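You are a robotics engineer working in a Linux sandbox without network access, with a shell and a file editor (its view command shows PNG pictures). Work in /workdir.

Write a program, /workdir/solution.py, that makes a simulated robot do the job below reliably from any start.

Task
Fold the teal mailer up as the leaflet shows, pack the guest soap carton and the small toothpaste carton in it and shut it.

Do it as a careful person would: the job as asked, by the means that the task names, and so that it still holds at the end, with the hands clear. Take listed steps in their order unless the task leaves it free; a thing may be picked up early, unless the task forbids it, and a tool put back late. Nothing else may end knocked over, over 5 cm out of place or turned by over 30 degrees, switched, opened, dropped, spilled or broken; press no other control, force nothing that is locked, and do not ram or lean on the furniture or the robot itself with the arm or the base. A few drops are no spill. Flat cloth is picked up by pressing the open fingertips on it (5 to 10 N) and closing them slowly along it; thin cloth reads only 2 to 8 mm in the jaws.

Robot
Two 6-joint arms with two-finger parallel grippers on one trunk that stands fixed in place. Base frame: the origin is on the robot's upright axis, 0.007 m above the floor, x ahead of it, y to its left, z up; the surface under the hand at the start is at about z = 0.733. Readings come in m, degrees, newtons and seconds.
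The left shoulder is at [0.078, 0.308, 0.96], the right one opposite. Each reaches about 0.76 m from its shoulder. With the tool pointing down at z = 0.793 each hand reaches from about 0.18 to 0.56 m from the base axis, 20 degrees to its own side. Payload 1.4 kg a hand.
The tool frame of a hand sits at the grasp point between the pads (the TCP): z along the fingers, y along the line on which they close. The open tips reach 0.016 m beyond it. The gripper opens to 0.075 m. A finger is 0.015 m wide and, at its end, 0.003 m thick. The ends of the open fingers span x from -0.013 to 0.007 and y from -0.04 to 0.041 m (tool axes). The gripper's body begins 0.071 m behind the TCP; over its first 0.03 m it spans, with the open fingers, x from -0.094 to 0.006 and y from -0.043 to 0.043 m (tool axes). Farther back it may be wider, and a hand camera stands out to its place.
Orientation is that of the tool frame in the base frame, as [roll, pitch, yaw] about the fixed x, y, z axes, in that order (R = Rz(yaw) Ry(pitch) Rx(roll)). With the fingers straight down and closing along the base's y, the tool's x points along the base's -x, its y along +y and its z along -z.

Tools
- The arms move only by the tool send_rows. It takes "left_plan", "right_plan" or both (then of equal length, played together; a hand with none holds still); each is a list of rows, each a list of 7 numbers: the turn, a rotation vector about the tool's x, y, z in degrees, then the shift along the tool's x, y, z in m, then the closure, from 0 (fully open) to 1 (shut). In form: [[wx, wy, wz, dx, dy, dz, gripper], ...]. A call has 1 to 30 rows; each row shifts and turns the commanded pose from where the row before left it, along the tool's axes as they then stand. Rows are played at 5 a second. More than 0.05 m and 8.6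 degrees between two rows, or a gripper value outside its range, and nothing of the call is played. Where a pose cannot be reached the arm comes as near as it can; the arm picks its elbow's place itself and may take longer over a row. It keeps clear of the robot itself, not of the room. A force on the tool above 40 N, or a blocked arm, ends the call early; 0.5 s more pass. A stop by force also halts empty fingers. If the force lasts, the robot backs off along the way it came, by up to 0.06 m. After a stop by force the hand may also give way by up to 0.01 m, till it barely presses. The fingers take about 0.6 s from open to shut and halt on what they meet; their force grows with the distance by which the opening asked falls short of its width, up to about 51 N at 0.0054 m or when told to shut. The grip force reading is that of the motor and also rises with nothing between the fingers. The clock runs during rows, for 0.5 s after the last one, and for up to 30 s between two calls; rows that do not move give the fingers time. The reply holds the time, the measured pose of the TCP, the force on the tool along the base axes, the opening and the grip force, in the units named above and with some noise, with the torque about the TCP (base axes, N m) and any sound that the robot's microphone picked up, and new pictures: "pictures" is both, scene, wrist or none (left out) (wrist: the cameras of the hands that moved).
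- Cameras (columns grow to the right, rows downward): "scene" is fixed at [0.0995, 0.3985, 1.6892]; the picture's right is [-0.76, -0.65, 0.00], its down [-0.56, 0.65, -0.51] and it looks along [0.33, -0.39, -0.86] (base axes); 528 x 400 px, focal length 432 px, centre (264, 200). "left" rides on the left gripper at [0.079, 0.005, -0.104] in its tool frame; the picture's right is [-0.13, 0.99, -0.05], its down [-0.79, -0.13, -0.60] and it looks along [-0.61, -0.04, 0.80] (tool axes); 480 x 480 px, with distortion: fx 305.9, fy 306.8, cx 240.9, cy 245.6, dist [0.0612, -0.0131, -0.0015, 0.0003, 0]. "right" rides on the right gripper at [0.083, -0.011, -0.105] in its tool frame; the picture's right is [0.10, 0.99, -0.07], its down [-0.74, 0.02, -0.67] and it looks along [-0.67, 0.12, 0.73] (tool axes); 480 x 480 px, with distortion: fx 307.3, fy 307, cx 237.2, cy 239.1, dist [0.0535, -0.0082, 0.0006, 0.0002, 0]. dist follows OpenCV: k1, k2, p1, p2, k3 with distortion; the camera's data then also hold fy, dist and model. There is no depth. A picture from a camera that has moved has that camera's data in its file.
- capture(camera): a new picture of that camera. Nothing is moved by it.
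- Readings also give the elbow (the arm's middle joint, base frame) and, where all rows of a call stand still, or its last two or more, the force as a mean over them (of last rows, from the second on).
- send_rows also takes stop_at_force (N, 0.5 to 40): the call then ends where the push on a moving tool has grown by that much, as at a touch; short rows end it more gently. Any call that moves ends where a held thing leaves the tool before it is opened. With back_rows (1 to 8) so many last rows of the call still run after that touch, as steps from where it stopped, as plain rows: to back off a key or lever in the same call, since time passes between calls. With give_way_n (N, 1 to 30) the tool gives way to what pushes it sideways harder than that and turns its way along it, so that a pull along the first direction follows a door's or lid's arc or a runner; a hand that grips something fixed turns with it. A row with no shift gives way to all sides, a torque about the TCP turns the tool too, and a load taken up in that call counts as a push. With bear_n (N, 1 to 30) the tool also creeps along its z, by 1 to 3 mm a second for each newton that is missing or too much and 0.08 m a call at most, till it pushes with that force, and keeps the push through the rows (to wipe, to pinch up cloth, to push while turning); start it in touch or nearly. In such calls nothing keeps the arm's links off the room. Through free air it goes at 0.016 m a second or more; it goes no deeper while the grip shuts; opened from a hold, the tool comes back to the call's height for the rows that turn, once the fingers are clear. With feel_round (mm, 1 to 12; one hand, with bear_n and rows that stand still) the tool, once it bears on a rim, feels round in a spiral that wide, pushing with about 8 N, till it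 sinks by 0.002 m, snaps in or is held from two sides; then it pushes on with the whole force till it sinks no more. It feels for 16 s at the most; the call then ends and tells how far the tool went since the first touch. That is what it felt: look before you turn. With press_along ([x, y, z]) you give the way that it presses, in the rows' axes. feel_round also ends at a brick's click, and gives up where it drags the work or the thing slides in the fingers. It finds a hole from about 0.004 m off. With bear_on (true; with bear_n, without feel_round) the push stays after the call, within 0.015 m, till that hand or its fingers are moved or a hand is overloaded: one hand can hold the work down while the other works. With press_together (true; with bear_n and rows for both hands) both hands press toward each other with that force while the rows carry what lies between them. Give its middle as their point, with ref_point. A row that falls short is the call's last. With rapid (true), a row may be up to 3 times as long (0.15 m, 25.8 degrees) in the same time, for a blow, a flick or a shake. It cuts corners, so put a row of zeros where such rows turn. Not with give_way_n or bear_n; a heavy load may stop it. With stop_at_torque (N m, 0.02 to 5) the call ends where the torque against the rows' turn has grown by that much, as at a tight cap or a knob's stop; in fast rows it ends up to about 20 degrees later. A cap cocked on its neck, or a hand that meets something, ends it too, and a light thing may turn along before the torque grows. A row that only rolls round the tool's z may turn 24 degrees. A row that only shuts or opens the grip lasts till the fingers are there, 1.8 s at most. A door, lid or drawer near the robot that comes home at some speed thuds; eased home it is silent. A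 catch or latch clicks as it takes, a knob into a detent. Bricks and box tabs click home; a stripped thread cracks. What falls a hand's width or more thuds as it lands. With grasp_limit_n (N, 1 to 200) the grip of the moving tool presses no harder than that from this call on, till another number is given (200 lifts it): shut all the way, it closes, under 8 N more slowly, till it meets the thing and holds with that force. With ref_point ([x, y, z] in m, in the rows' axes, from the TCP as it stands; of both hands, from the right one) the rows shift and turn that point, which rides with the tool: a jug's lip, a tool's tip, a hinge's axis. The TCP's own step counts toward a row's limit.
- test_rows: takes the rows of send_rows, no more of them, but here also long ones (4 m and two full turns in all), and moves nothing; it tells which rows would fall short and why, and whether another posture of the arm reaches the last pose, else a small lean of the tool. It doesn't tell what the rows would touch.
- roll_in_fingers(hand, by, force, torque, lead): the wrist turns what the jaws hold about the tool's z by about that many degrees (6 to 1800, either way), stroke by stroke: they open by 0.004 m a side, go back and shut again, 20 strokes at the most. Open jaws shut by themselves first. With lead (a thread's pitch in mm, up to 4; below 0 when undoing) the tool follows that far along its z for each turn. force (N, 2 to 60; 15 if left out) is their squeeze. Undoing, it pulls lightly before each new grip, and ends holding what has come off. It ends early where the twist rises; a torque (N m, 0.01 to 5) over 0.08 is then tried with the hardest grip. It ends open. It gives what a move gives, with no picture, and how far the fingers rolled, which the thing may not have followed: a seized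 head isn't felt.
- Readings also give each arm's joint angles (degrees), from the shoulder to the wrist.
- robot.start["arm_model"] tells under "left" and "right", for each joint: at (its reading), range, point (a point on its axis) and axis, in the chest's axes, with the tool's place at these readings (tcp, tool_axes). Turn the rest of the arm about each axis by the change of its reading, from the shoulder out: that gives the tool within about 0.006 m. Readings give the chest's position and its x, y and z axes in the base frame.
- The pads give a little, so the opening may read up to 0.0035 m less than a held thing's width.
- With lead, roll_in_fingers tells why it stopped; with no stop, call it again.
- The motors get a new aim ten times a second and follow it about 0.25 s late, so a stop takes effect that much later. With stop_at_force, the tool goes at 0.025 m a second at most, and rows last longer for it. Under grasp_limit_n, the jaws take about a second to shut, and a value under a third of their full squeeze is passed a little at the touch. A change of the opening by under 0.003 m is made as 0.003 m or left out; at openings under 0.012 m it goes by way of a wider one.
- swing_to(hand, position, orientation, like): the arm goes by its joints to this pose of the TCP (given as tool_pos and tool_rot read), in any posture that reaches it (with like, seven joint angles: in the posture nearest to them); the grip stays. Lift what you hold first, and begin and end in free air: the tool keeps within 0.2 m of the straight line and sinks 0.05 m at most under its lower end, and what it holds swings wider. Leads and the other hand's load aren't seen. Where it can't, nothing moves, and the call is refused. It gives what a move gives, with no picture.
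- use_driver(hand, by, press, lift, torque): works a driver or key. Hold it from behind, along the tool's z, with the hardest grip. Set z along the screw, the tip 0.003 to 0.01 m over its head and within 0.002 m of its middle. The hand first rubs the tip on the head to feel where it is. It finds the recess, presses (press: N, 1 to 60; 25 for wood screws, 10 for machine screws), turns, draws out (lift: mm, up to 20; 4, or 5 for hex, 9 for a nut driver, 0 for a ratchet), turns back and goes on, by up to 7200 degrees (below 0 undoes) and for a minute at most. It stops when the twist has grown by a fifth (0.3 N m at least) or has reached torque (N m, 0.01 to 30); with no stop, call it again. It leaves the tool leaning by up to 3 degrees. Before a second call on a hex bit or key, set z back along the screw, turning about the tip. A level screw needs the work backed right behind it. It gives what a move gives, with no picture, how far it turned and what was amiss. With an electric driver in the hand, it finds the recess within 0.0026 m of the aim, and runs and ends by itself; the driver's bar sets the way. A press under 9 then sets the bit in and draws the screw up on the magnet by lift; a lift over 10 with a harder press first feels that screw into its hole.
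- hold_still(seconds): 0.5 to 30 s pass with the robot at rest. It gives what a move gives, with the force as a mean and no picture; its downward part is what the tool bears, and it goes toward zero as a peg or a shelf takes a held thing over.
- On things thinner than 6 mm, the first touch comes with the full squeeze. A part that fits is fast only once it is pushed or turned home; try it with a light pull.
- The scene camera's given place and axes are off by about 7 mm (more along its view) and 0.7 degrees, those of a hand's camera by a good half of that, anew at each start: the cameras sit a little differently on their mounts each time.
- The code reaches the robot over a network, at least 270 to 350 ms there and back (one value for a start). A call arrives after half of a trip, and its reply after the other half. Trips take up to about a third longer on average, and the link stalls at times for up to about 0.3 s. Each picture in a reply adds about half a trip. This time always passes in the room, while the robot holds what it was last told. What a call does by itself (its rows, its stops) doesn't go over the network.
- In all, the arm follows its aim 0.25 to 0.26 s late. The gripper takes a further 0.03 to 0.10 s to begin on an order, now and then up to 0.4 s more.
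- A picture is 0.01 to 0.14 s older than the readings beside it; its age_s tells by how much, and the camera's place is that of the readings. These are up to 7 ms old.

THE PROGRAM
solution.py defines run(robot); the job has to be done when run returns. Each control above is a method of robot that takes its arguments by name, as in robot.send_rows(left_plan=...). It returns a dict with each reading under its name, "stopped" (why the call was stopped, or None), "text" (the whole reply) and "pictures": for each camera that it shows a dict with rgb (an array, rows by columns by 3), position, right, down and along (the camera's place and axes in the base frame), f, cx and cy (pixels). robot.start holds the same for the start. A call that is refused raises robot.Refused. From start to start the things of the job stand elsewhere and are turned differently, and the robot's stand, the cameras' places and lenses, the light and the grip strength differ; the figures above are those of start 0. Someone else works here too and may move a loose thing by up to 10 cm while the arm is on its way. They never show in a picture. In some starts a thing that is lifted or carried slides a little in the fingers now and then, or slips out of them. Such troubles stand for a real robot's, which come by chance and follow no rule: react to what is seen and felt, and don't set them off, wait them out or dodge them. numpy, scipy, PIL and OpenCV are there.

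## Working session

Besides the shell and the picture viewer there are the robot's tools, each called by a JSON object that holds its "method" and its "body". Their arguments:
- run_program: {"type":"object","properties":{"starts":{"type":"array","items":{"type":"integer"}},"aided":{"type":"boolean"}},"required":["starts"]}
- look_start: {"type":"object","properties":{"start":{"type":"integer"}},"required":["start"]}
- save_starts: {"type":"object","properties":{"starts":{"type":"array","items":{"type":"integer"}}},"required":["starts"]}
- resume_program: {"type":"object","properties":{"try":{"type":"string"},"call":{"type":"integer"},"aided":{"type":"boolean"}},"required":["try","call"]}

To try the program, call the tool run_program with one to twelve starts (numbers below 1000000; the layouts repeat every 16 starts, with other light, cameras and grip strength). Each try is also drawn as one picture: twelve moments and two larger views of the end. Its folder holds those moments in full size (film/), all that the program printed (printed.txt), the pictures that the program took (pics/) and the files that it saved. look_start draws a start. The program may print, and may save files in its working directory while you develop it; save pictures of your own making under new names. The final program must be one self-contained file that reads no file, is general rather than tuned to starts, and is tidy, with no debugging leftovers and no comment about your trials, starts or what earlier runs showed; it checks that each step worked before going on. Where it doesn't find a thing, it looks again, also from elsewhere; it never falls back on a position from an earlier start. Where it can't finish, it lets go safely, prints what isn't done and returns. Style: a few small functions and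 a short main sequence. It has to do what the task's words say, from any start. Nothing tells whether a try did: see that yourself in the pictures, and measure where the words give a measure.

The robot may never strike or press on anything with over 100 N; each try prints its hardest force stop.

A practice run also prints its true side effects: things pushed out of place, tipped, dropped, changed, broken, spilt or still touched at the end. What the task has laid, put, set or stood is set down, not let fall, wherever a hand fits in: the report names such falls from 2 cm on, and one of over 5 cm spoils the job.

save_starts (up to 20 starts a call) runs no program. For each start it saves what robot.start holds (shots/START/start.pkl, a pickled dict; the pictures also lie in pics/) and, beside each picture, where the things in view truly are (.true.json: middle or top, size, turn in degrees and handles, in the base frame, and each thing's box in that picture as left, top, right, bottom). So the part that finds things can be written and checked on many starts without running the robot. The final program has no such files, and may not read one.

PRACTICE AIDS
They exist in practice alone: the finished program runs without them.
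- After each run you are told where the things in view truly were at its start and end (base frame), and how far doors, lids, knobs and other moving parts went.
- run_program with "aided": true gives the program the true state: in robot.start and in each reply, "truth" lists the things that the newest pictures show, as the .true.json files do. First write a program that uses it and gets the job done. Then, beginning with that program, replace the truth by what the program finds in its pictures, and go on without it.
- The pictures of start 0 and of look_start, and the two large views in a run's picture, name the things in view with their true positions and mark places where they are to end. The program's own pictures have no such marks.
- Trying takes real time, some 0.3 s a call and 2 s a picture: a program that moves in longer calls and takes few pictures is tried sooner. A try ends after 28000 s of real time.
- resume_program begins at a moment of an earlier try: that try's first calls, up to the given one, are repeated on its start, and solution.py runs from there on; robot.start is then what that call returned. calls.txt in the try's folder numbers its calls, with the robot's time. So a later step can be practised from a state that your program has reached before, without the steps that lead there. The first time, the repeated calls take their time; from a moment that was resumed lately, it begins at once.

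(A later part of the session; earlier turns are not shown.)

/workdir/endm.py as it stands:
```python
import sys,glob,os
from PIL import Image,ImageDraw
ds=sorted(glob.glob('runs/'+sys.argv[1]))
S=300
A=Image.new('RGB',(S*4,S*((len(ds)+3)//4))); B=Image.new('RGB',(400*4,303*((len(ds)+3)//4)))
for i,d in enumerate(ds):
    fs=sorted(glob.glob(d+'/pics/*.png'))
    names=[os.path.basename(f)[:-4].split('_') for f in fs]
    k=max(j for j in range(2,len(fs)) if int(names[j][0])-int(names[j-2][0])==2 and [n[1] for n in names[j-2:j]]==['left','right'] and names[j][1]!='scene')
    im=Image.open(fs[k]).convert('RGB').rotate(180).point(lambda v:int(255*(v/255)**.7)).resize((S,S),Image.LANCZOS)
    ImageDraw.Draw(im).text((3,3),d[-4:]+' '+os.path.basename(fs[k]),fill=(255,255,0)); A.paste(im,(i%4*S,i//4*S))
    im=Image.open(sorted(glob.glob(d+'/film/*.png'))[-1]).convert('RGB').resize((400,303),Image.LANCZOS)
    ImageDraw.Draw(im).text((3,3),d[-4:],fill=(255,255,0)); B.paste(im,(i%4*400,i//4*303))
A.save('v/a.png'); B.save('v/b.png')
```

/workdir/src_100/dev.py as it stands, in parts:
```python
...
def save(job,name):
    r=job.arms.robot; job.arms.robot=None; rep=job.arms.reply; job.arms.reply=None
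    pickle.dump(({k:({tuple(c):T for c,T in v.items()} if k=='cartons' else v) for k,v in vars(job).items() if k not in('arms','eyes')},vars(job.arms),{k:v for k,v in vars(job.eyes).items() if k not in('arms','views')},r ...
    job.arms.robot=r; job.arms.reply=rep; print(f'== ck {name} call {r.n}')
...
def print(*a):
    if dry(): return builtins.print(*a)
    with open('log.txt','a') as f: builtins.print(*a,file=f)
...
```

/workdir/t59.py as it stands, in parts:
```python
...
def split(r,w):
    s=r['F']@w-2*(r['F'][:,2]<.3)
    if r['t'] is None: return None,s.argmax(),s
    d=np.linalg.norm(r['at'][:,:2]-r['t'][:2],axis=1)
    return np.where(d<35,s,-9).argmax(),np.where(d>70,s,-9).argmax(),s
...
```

View /workdir/v/b.png

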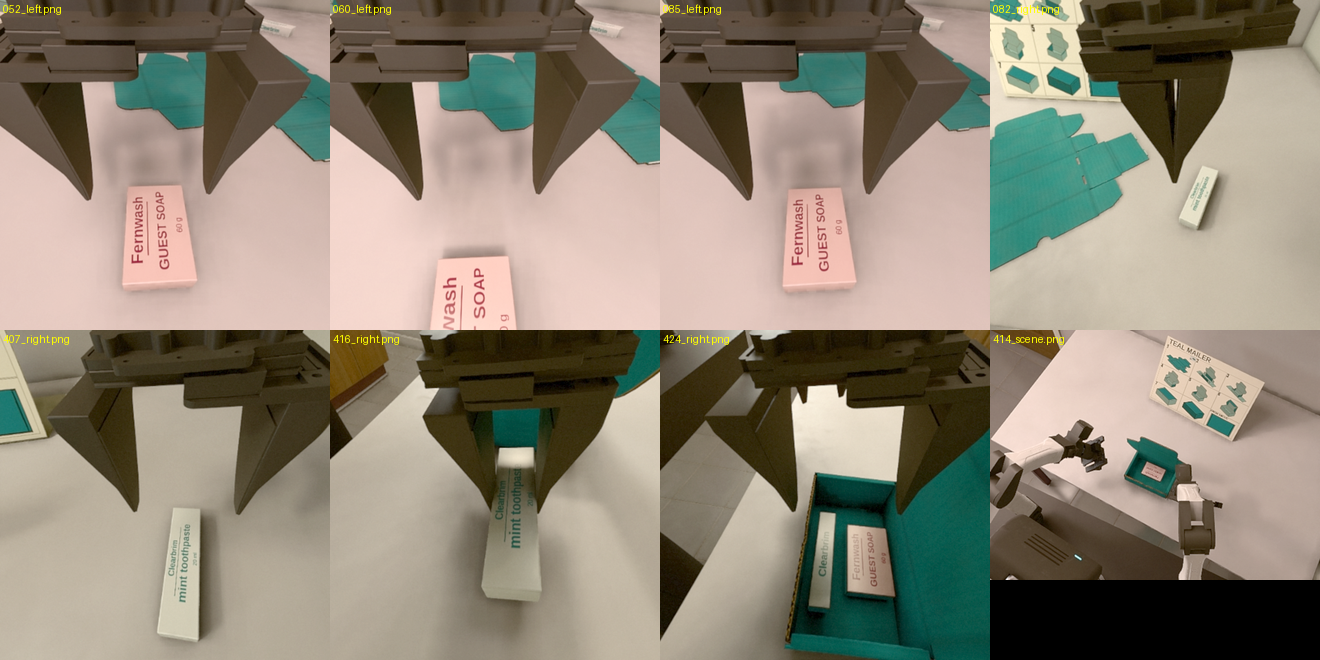

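View /workdir/v/a.png

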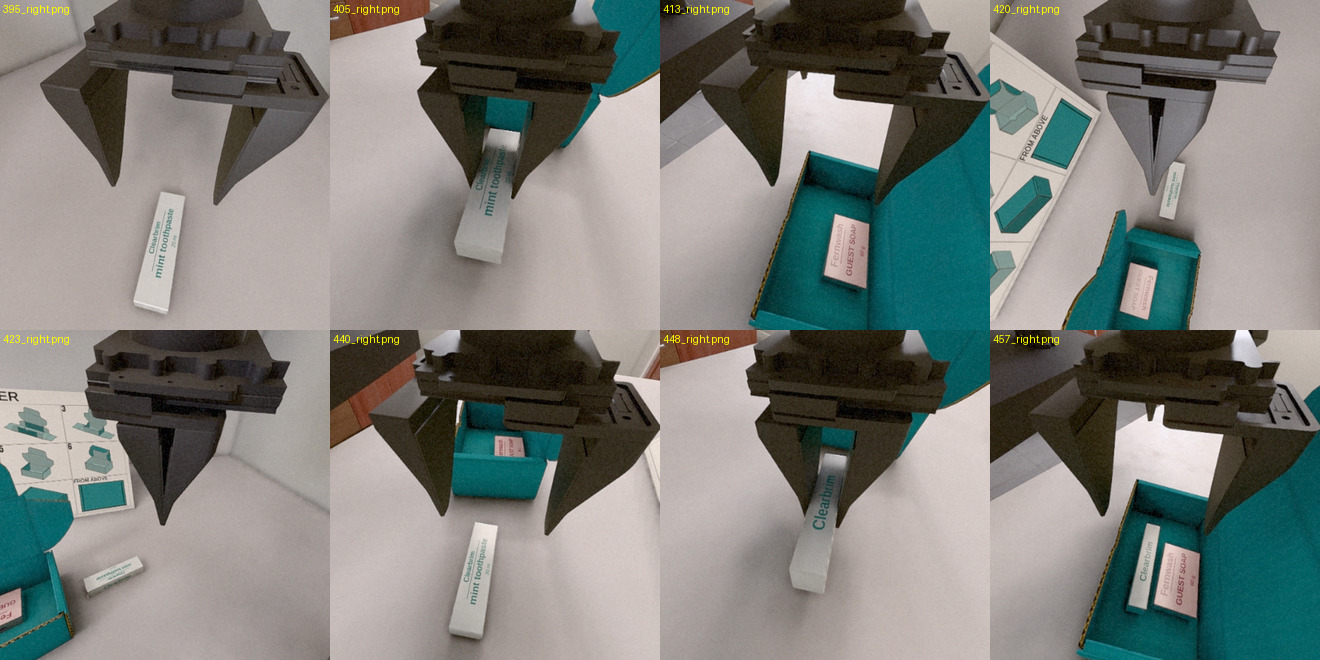

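{"method": "run_program", "body": {"starts": [2018,2019,2020,2021], "aided": false}}

```text
start 2018: the program ran to its end; ended at 1006 s after 465 calls; force stops 0; side effects: none; picture: runs/102_start2018/film.png
truly, at the start (base frame, m): teal mailer middle [0.47, -0.225, 0.75], turned -137.0 degrees; guest soap carton middle [0.525, 0.029, 0.758], turned 96.0 degrees; teal mailer inside top [0.473, -0.227, 0.751], turned -137.0 degrees; small toothpaste carton middle [0.374, -0.641, 0.759], turned -125.0 degrees; teal mailer right front ear middle [0.327, -0.241, 0.75], turned to -0.0 degrees (shut 90.0, open 0.0); teal mailer right inner wall middle [0.329, -0.358, 0.75], turned to 0.0 degrees (shut 90.0, open 0.0); teal mailer right wall top middle [0.354, -0.334, 0.75], turned to 0.0 degrees (shut 90.0, open 0.0); teal mailer right outer wall middle [0.379, -0.31, 0.75], turned to -0.0 degrees (shut 90.0, open 0.0); teal mailer right back ear middle [0.446, -0.366, 0.75], turned to 0.0 degrees (shut 90.0, open 0.0); teal mailer front wall middle [0.41, -0.161, 0.75], turned to 0.0 degrees (shut 90.0, open 0.0); teal mailer back wall middle [0.531, -0.289, 0.75], turned to -0.0 degrees (shut 90.0, open 0.0); teal mailer right lid wing middle [0.514, -0.424, 0.75], turned to 0.0 degrees (shut 90.0, open 0.0); teal mailer left front ear middle [0.494, -0.083, 0.75], turned to -0.0 degrees (shut 90.0, open 0.0); teal mailer lid middle [0.59, -0.351, 0.75], turned to -0.0 degrees (shut 90.0, open 0.0); teal mailer left outer wall middle [0.561, -0.139, 0.75], turned to -0.0 degrees (shut 90.0, open 0.0); teal mailer left back ear middle [0.613, -0.209, 0.75], turned to 0.0 degrees (shut 90.0, open 0.0)
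truly, at the end (base frame, m): teal mailer middle [0.428, 0.008, 0.75], turned -88.0 degrees; teal mailer right wall top middle [0.432, -0.082, 0.813], turned to 83.4 degrees (shut 90.0, open 0.0); teal mailer left wall top middle [0.425, 0.098, 0.813], turned to 86.8 degrees (shut 90.0, open 0.0); teal mailer right outer wall middle [0.432, -0.085, 0.781], turned to 89.6 degrees (shut 90.0, open 0.0); teal mailer right inner wall middle [0.432, -0.078, 0.783], turned to 95.9 degrees (shut 90.0, open 0.0); teal mailer left outer wall middle [0.425, 0.102, 0.781], turned to 89.6 degrees (shut 90.0, open 0.0); teal mailer right lid wing middle [0.433, -0.068, 0.788], turned to 103.2 degrees (shut 90.0, open 0.0); teal mailer left lid wing middle [0.426, 0.085, 0.788], turned to 103.1 degrees (shut 90.0, open 0.0); teal mailer front wall middle [0.372, 0.006, 0.781], turned to 89.3 degrees (shut 90.0, open 0.0); teal mailer lid middle [0.429, 0.008, 0.81], turned to 91.3 degrees (shut 90.0, open 0.0); teal mailer back wall middle [0.484, 0.011, 0.781], turned to 91.1 degrees (shut 90.0, open 0.0)
truly, parts that move: teal mailer right front ear turns from 90 (shut) to 0 (open) degrees: -0 at the start, -26.4 to 163.8 on the way, 89.5 at the end; teal mailer right inner wall turns from 90 (shut) to 0 (open) degrees: 0 at the start, 0 to 109.5 on the way, 95.9 at the end; teal mailer right wall top turns from 90 (shut) to 0 (open) degrees: 0 at the start, 0 to 98.3 on the way, 83.4 at the end; teal mailer right outer wall turns from 90 (shut) to 0 (open) degrees: -0 at the start, -0 to 90.4 on the way, 89.6 at the end; teal mailer right back ear turns from 90 (shut) to 0 (open) degrees: 0 at the start, -18.2 to 156.5 on the way, 89.5 at the end; teal mailer front wall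 turns from 90 (shut) to 0 (open) degrees: 0 at the start, 0 to 147.5 on the way, 89.3 at the end; teal mailer back wall turns from 90 (shut) to 0 (open) degrees: -0 at the start, -0 to 144.3 on the way, 91.1 at the end; teal mailer right lid wing turns from 90 (shut) to 0 (open) degrees: 0 at the start, 0 to 172 on the way, 103.2 at the end
The mailer is folded, packed and shut.

start 2019: the program ran to its end; ended at 975 s after 450 calls; force stops 0; side effects: none; picture: runs/102_start2019/film.png
truly, at the start (base frame, m): teal mailer middle [0.33, 0.088, 0.741], turned -35.0 degrees; guest soap carton middle [0.341, 0.377, 0.749], turned 134.0 degrees; teal mailer inside top [0.332, 0.092, 0.742], turned -35.0 degrees; small toothpaste carton middle [0.429, -0.298, 0.749], turned -176.0 degrees; teal mailer left back ear middle [0.285, 0.225, 0.741], turned to 0.0 degrees (shut 90.0, open 0.0); teal mailer left lid wing middle [0.343, 0.292, 0.741], turned to 0.0 degrees (shut 90.0, open 0.0); teal mailer back wall middle [0.38, 0.161, 0.741], turned to -0.0 degrees (shut 90.0, open 0.0); teal mailer left outer wall middle [0.227, 0.16, 0.741], turned to -0.0 degrees (shut 90.0, open 0.0); teal mailer lid middle [0.43, 0.232, 0.741], turned to -0.0 degrees (shut 90.0, open 0.0); teal mailer left wall top middle [0.199, 0.18, 0.741], turned to 0.0 degrees (shut 90.0, open 0.0); teal mailer left inner wall middle [0.171, 0.199, 0.741], turned to 0.0 degrees (shut 90.0, open 0.0); teal mailer tuck flap middle [0.477, 0.3, 0.741], turned to -0.0 degrees (shut 90.0, open 0.0); teal mailer left front ear middle [0.186, 0.083, 0.741], turned to -0.0 degrees (shut 90.0, open 0.0); teal mailer right lid wing middle [0.516, 0.172, 0.741], turned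 to 0.0 degrees (shut 90.0, open 0.0); teal mailer right back ear middle [0.474, 0.094, 0.741], turned to 0.0 degrees (shut 90.0, open 0.0); teal mailer front wall middle [0.28, 0.017, 0.741], turned to 0.0 degrees (shut 90.0, open 0.0)
truly, at the end (base frame, m): teal mailer middle [0.437, 0.002, 0.741], turned -88.0 degrees; teal mailer left wall top middle [0.434, 0.092, 0.804], turned to 93.7 degrees (shut 90.0, open 0.0); teal mailer left outer wall middle [0.433, 0.095, 0.773], turned to 89.6 degrees (shut 90.0, open 0.0); teal mailer right wall top middle [0.441, -0.088, 0.804], turned to 83.4 degrees (shut 90.0, open 0.0); teal mailer left inner wall middle [0.434, 0.088, 0.772], turned to 85.6 degrees (shut 90.0, open 0.0); teal mailer right outer wall middle [0.441, -0.091, 0.773], turned to 89.6 degrees (shut 90.0, open 0.0); teal mailer right lid wing middle [0.441, -0.075, 0.779], turned to 103.2 degrees (shut 90.0, open 0.0); teal mailer lid middle [0.437, 0.002, 0.802], turned to 91.3 degrees (shut 90.0, open 0.0); teal mailer front wall middle [0.38, 0.0, 0.772], turned to 89.3 degrees (shut 90.0, open 0.0); teal mailer back wall middle [0.493, 0.004, 0.773], turned to 91.1 degrees (shut 90.0, open 0.0)
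truly, parts that move: teal mailer left back ear turns from 90 (shut) to 0 (open) degrees: 0 at the start, -14.6 to 152.5 on the way, 89.5 at the end; teal mailer left lid wing turns from 90 (shut) to 0 (open) degrees: 0 at the start, -0.6 to 172 on the way, 103.2 at the end; teal mailer back wall turns from 90 (shut) to 0 (open) degrees: -0 at the start, -0 to 143.1 on the way, 91.1 at the end; teal mailer left outer wall turns from 90 (shut) to 0 (open) degrees: -0 at the start, -0 to 90.4 on the way, 89.6 at the end; teal mailer lid turns from 90 (shut) to 0 (open) degrees: -0 at the start, -4.6 to 91.3 on the way, 91.3 at the end; teal mailer left wall top turns from 90 (shut) to 0 (open) degrees: 0 at the start, 0 to 99.5 on the way, 93.7 at the end; teal mailer left inner wall turns from 90 (shut) to 0 (open) degrees: 0 at the start, 0 to 106.8 on the way, 85.6 at the end; teal mailer tuck flap turns from 90 (shut) to 0 (open) degrees: -0 at the start, -1 to 133.5 on the way, 88.3 at the end
The mailer is folded, packed and shut.

start 2020: the program ran to its end; ended at 925 s after 444 calls; force stops 0; side effects: none; picture: runs/102_start2020/film.png
truly, at the start (base frame, m): teal mailer middle [0.442, -0.177, 0.747], turned -98.0 degrees; guest soap carton middle [0.471, 0.2, 0.755], turned 47.0 degrees; teal mailer inside top [0.446, -0.178, 0.748], turned -98.0 degrees; small toothpaste carton middle [0.475, -0.546, 0.755], turned -32.0 degrees; teal mailer right front ear middle [0.34, -0.278, 0.747], turned to -0.0 degrees (shut 90.0, open 0.0); teal mailer front wall middle [0.355, -0.164, 0.747], turned to 0.0 degrees (shut 90.0, open 0.0); teal mailer right outer wall middle [0.424, -0.301, 0.747], turned to -0.0 degrees (shut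 90.0, open 0.0); teal mailer right wall top middle [0.419, -0.335, 0.747], turned to 0.0 degrees (shut 90.0, open 0.0); teal mailer right inner wall middle [0.414, -0.369, 0.747], turned to 0.0 degrees (shut 90.0, open 0.0); teal mailer left front ear middle [0.373, -0.051, 0.747], turned to -0.0 degrees (shut 90.0, open 0.0); teal mailer right back ear middle [0.511, -0.304, 0.747], turned to 0.0 degrees (shut 90.0, open 0.0); teal mailer back wall middle [0.529, -0.19, 0.747], turned to -0.0 degrees (shut 90.0, open 0.0); teal mailer left outer wall middle [0.46, -0.054, 0.747], turned to -0.0 degrees (shut 90.0, open 0.0); teal mailer left wall top middle [0.465, -0.019, 0.747], turned to 0.0 degrees (shut 90.0, open 0.0); teal mailer left back ear middle [0.545, -0.076, 0.747], turned to 0.0 degrees (shut 90.0, open 0.0); teal mailer right lid wing middle [0.6, -0.307, 0.747], turned to 0.0 degrees (shut 90.0, open 0.0)
truly, at the end (base frame, m): teal mailer middle [0.401, -0.009, 0.747], turned -88.0 degrees; teal mailer right wall top middle [0.404, -0.099, 0.81], turned to 83.7 degrees (shut 90.0, open 0.0); teal mailer right outer wall middle [0.404, -0.103, 0.779], turned to 89.6 degrees (shut 90.0, open 0.0); teal mailer right inner wall middle [0.404, -0.096, 0.78], turned to 95.6 degrees (shut 90.0, open 0.0); teal mailer left wall top middle [0.397, 0.081, 0.81], turned to 88.0 degrees (shut 90.0, open 0.0); teal mailer right lid wing middle [0.404, -0.086, 0.785], turned to 103.2 degrees (shut 90.0, open 0.0); teal mailer left outer wall middle [0.397, 0.084, 0.779], turned to 89.6 degrees (shut 90.0, open 0.0); teal mailer lid middle [0.401, -0.009, 0.807], turned to 91.3 degrees (shut 90.0, open 0.0); teal mailer front wall middle [0.344, -0.011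, 0.778], turned to 89.3 degrees (shut 90.0, open 0.0)
truly, parts that move: teal mailer right front ear turns from 90 (shut) to 0 (open) degrees: -0 at the start, -27.8 to 164.8 on the way, 89.5 at the end; teal mailer front wall turns from 90 (shut) to 0 (open) degrees: 0 at the start, 0 to 148.3 on the way, 89.3 at the end; teal mailer right outer wall turns from 90 (shut) to 0 (open) degrees: -0 at the start, -0 to 90.4 on the way, 89.6 at the end; teal mailer right wall top turns from 90 (shut) to 0 (open) degrees: 0 at the start, 0 to 99.2 on the way, 83.7 at the end; teal mailer right inner wall turns from 90 (shut) to 0 (open) degrees: 0 at the start, 0 to 106.9 on the way, 95.6 at the end; teal mailer left front ear turns from 90 (shut) to 0 (open) degrees: -0 at the start, -27.8 to 164.5 on the way, 89.5 at the end; teal mailer right back ear turns from 90 (shut) to 0 (open) degrees: 0 at the start, -16.5 to 150.5 on the way, 89.5 at the end; teal mailer back wall turns from 90 (shut) to 0 (open) degrees: -0 at the start, -0 to 143.6 on the way, 91.1 at the end
The mailer is folded, packed and shut.

start 2021: the program ran to its end; ended at 965 s after 449 calls; force stops 0; side effects: none; picture: runs/102_start2021/film.png
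truly, at the start (base frame, m): teal mailer middle [0.334, 0.016, 0.749], turned -96.0 degrees; guest soap carton middle [0.343, 0.321, 0.758], turned -84.0 degrees; teal mailer inside top [0.338, 0.016, 0.751], turned -96.0 degrees; small toothpaste carton middle [0.341, -0.29, 0.758], turned -168.0 degrees; teal mailer right outer wall middle [0.322, -0.108, 0.749], turned to -0.0 degrees (shut 90.0, open 0.0); teal mailer left wall top middle [0.35, 0.175, 0.749], turned to 0.0 degrees (shut 90.0, open 0.0); teal mailer left inner wall middle [0.353, 0.21, 0.749], turned to 0.0 degrees (shut 90.0, open 0.0); teal mailer right wall top middle [0.319, -0.143, 0.749], turned to 0.0 degrees (shut 90.0, open 0.0); teal mailer left outer wall middle [0.346, 0.141, 0.749], turned to -0.0 degrees (shut 90.0, open 0.0); teal mailer right inner wall middle [0.316, -0.177, 0.749], turned to 0.0 degrees (shut 90.0, open 0.0); teal mailer right front ear middle [0.237, -0.09, 0.749], turned to -0.0 degrees (shut 90.0, open 0.0); teal mailer right back ear middle [0.41, -0.106, 0.749], turned to 0.0 degrees (shut 90.0, open 0.0); teal mailer left front ear middle [0.259, 0.139, 0.749], turned to -0.0 degrees (shut 90.0, open 0.0); teal mailer left back ear middle [0.432, 0.122, 0.749], turned to 0.0 degrees (shut 90.0, open 0.0); teal mailer front wall middle [0.247, 0.025, 0.749], turned to 0.0 degrees (shut 90.0, open 0.0); teal mailer back wall middle [0.422, 0.008, 0.749], turned to -0.0 degrees (shut 90.0, open 0.0)
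truly, at the end (base frame, m): teal mailer middle [0.422, -0.01, 0.749], turned -90.0 degrees; teal mailer right wall top middle [0.422, -0.1, 0.813], turned to 83.7 degrees (shut 90.0, open 0.0); teal mailer left wall top middle [0.422, 0.08, 0.813], turned to 84.7 degrees (shut 90.0, open 0.0); teal mailer right outer wall middle [0.422, -0.104, 0.781], turned to 89.6 degrees (shut 90.0, open 0.0); teal mailer left outer wall middle [0.422, 0.083, 0.781], turned to 89.6 degrees (shut 90.0, open 0.0); teal mailer right inner wall middle [0.422, -0.096, 0.782], turned to 95.6 degrees (shut 90.0, open 0.0); teal mailer lid middle [0.422, -0.01, 0.81], turned to 91.3 degrees (shut 90.0, open 0.0); teal mailer front wall middle [0.365, -0.01, 0.781], turned to 89.3 degrees (shut 90.0, open 0.0)
truly, parts that move: teal mailer right outer wall turns from 90 (shut) to 0 (open) degrees: -0 at the start, -0 to 90.4 on the way, 89.6 at the end; teal mailer left wall top turns from 90 (shut) to 0 (open) degrees: 0 at the start, 0 to 99.2 on the way, 84.7 at the end; teal mailer left inner wall turns from 90 (shut) to 0 (open) degrees: 0 at the start, 0 to 110.9 on the way, 94.6 at the end; teal mailer right wall top turns from 90 (shut) to 0 (open) degrees: 0 at the start, 0 to 98.7 on the way, 83.7 at the end; teal mailer left outer wall turns from 90 (shut) to 0 (open) degrees: -0 at the start, -0 to 90.4 on the way, 89.6 at the end; teal mailer right inner wall turns from 90 (shut) to 0 (open) degrees: 0 at the start, 0 to 108.6 on the way, 95.6 at the end; teal mailer right front ear turns from 90 (shut) to 0 (open) degrees: -0 at the start, -20.2 to 164.1 on the way, 89.5 at the end; teal mailer right back ear turns from 90 (shut) to 0 (open) degrees: 0 at the start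, -18.3 to 156.3 on the way, 89.5 at the end
The mailer is folded, packed and shut.
```

```bash
cd /workdir; cat > seq.py <<'E'
import sys,glob,os
for d in sorted(sum([glob.glob('runs/'+a) for a in sys.argv[1:]],[])):
    N=[os.path.basename(f)[:-4].split('_') for f in sorted(glob.glob(d+'/pics/*.png'))]
    G=[];last=-9
    for k,c in N:
        if int(k)-last>1: G.append([int(k),''])
        G[-1][1]+=c[0]; last=int(k)
    w=[g[1] for g in G]
    a=w.index('slrslr'); 
    b=max(i for i in range(len(w)-4) if w[i:i+6]==['r','r','lr','l','l','slr'])
    print(d[-4:],'room:',' '.join(w[12:a]),'| pack:',' '.join(f'{g[1]}' for g in G[b+6:]))
E
python3 seq.py '101_*' '102_*'
```

```text
2006 room:  | pack: l slr lrl r slr lrr slr rs ls slr lr
2007 room:  | pack: l slr lrl r slr lrr slr rs ls slr lr
2008 room:  | pack: l slr lrl r slr lrr slr rs ls slr lr
2009 room:  | pack: l slr lrl r slr lrr slr rs ls slr lr
2010 room:  | pack: l slr lrl r r lr lr lr lr lr lr r slr lrr lrr slr rs ls slr lr
2011 room:  | pack: l slr lrl r r slr lrr lrr slr rs ls slr lr
2012 room:  | pack: l slr lrl r slr lrr slr rs ls slr lr
2013 room:  | pack: l slr lrl r slr lrr slr rs ls slr lr
2014 room:  | pack: l slr lrl r slr lrr lr lr lr lr lr lr r slr lrr slr rs ls slr lr
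2015 room:  | pack: l l slr lrl r slr lrr slr rs ls slr lr
2016 room:  | pack: l slr lrl r slr lrr slr rs ls slr lr
2017 room:  | pack: l l slr lrl r slr lrr slr rs ls slr lr
2018 room:  | pack: l slr lrl r r slr lrr slr rs ls slr lr
2019 room:  | pack: l l l l slr lrl r slr lrr slr rs ls slr lr
2020 room:  | pack: l slr lrl r slr lrr slr rs ls slr lr
2021 room:  | pack: l slr lrl r slr lrr slr rs ls slr lr
```

```bash
cd /workdir; python3 - <<'E'
import glob,os
from PIL import Image,ImageDraw
sel=[]
for d in sorted(glob.glob('runs/10[12]_*')):
    fs=sorted(glob.glob(d+'/pics/*.png'))
    G=[];last=-9
    for f in fs:
        k,c=os.path.basename(f)[:-4].split('_')
        if int(k)-last>1: G.append(['',[]])
        G[-1][0]+=c[0]; G[-1][1].append(f); last=int(k)
    w=[g[0] for g in G]
    a=w.index('slrslr',8)
    b=max(i for i in range(len(w)-4) if w[i:i+6]==['r','r','lr','l','l','slr'])
    print(d[-4:],'room:',' '.join(w[11:a]))
    if d[-4:] in('2010','2011'): sel+=[g[1][-1] for g in G[b+9:] if g[0] in('r','lrr')]
    if d[-4:] in('2015','2017','2019'): sel+=[g[1][-1] for g in G[b+6:] if g[0]=='l']
    if d[-4:]=='2018': sel+=[g[1][-1] for g in G[b+9:] if g[0]=='r']
S=240;C=5
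A=Image.new('RGB',(S*C,S*((len(sel)+C-1)//C)))
for i,f in enumerate(sel):
    im=Image.open(f).convert('RGB').rotate(180).point(lambda v:int(255*(v/255)**.7)).resize((S,S),Image.LANCZOS)
    ImageDraw.Draw(im).text((3,3),f[14:18]+' '+os.path.basename(f),fill=(255,255,0)); A.paste(im,(i%C*S,i//C*S))
A.save('v/c.png')
E
python3 endm.py '102_start*'; python3 - <<'E'
from PIL import Image
a=Image.open('/workdir/v/a.png'); b=Image.open('/workdir/v/b.png').resize((1200,227))
W=Image.new('RGB',(1200,527)); W.paste(a,(0,0)); W.paste(b,(0,300)); W.save('/workdir/v/a.png')
E
cmp solution.py runs/102_start2021/solution.py && cmp solution.py runs/101_start2006/solution.py && echo "final file is the tested one"; grep -n "#" solution.py | cut -c1-150; python3 -m pyflakes solution.py 2>&1 | head
```

```text
2006 room: lr l r
2007 room: lr l
2008 room: lr l r
2009 room: lr l l lr lr lr lr lr lr l
2010 room: lr l r
2011 room: lr l
2012 room: lr l r
2013 room: lr l l l
2014 room: lr l r
2015 room: lr r
2016 room: lr l
2017 room: lr l r
2018 room: lr l l l l l
2019 room: lr l r
2020 room: lr l
2021 room: lr l r
final file is the tested one
26:# ---------------------------------------------------------------- geometry
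89:# ---------------------------------------------------------------- arm kinematics
262:# ---------------------------------------------------------------- the mailer's shape
355:# ---------------------------------------------------------------- pictures
636:# ---------------------------------------------------------------- the table and the cartons
638:# Each line of print has a length, a place across the carton's top and a height.
762:# ---------------------------------------------------------------- the job
773:# Where the hands first look at the blank from: out to the side, ahead, height, heading, lean and roll.
776:# Where the left hand looks over the bench from (the right one mirrors it): x, y, heading, lean and sideways tilt.
780:# The way of the jaws at a side wall: x and z of the inner fingertip, the hand's lean and the gap.
784:# The way of the front fingertip round a wing: out from the lid's middle, ahead of the lid, and the gap.
788:# The way of the flap in behind the front wall: the lid's angle, the flap's, the finger's place on it, and the push.
893:    # ------------------------------------------------------------ the cartons
1046:    # ------------------------------------------------------------ the front and back walls
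1193:    # ------------------------------------------------------------ the ears
1259:    # ------------------------------------------------------------ the side walls
1344:    # ------------------------------------------------------------ the lid
python3.13: No module named pyflakes
```

View /workdir/v/a.png

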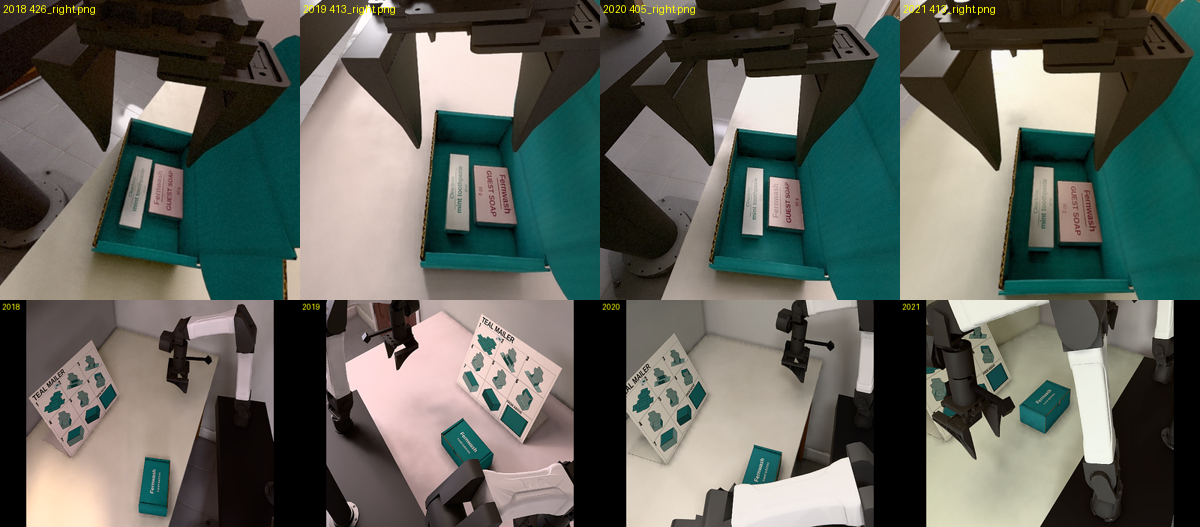

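View /workdir/v/c.png

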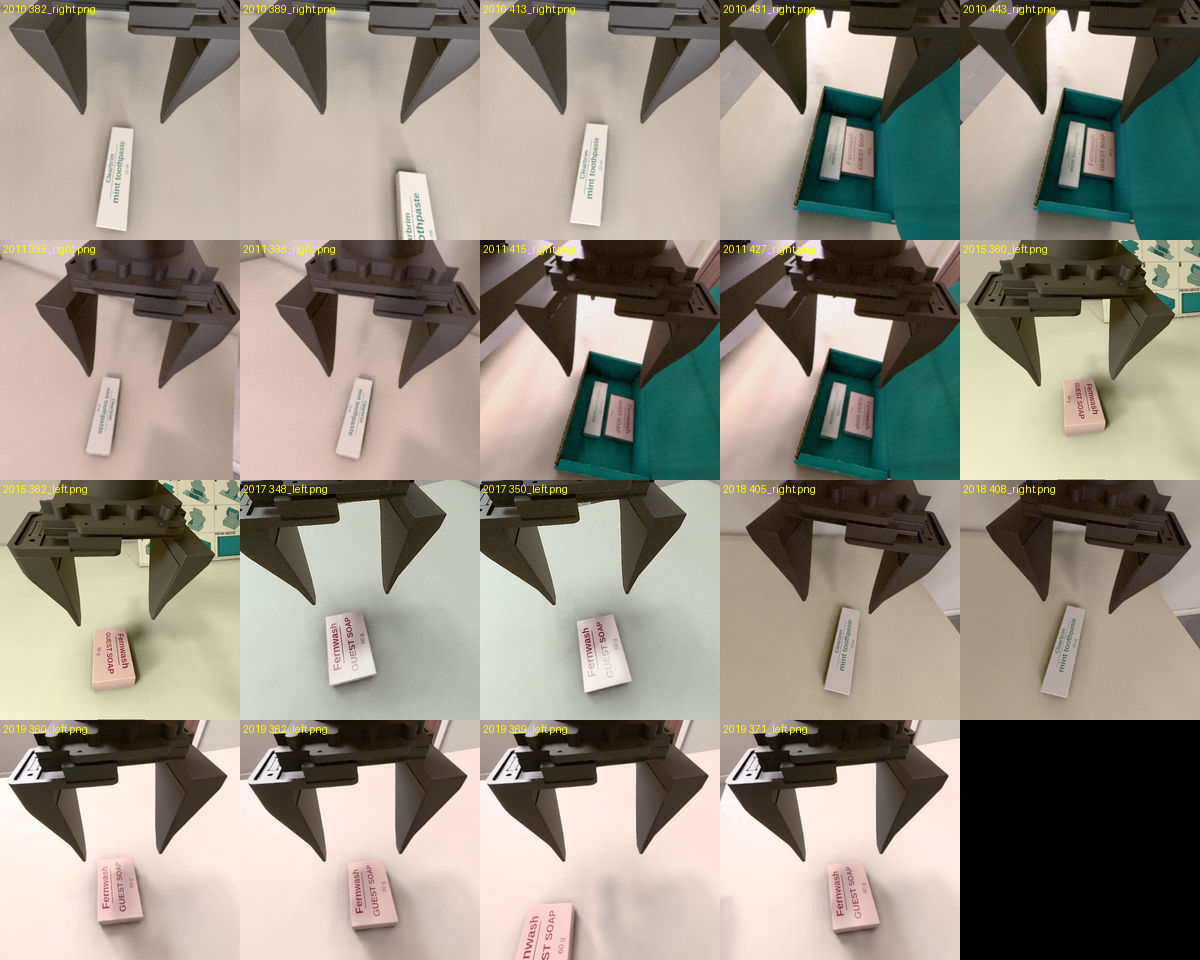

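```bash
cd /workdir && python3 - <<'E'
import glob,os
from PIL import Image,ImageDraw
S=240
A=Image.new('RGB',(S*5,S*2))
for r,(d,n) in enumerate((('runs/101_start2013',3),('runs/102_start2018',5))):
    fs=[f for f in sorted(glob.glob(d+'/pics/*_left.png')) if int(os.path.basename(f)[:3])>50][:n]
    for i,f in enumerate(fs):
        im=Image.open(f).convert('RGB').rotate(180).point(lambda v:int(255*(v/255)**.7)).resize((S,S),Image.LANCZOS)
        ImageDraw.Draw(im).text((3,3),d[-4:]+' '+os.path.basename(f),fill=(255,255,0)); A.paste(im,(i*S,r*S))
    print([os.path.basename(f) for f in fs])
A.save('v/a.png')
E
```

```text
['053_left.png', '061_left.png', '064_left.png']
['053_left.png', '060_left.png', '062_left.png', '070_left.png', '077_left.png']
```

View /workdir/v/a.png

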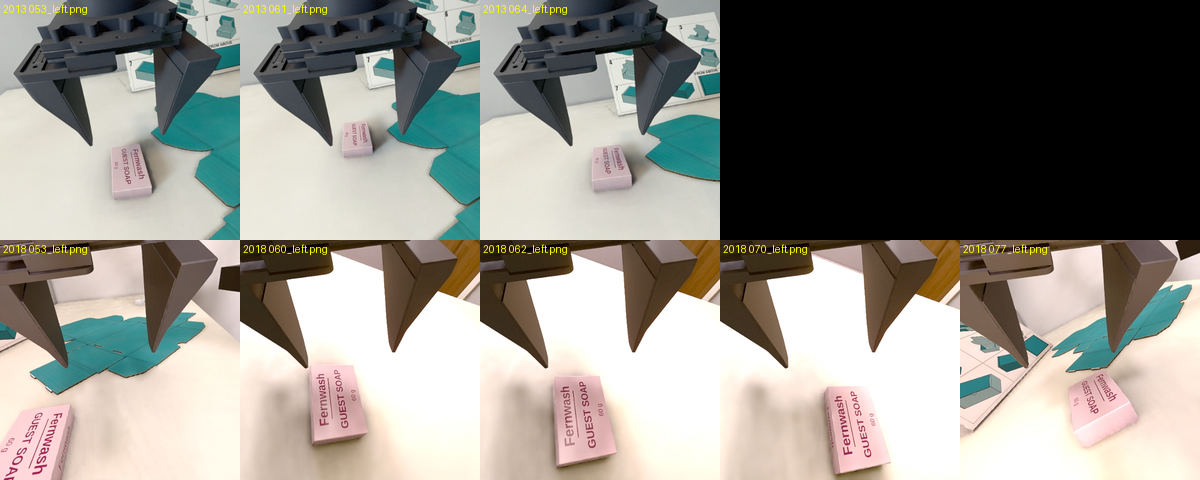

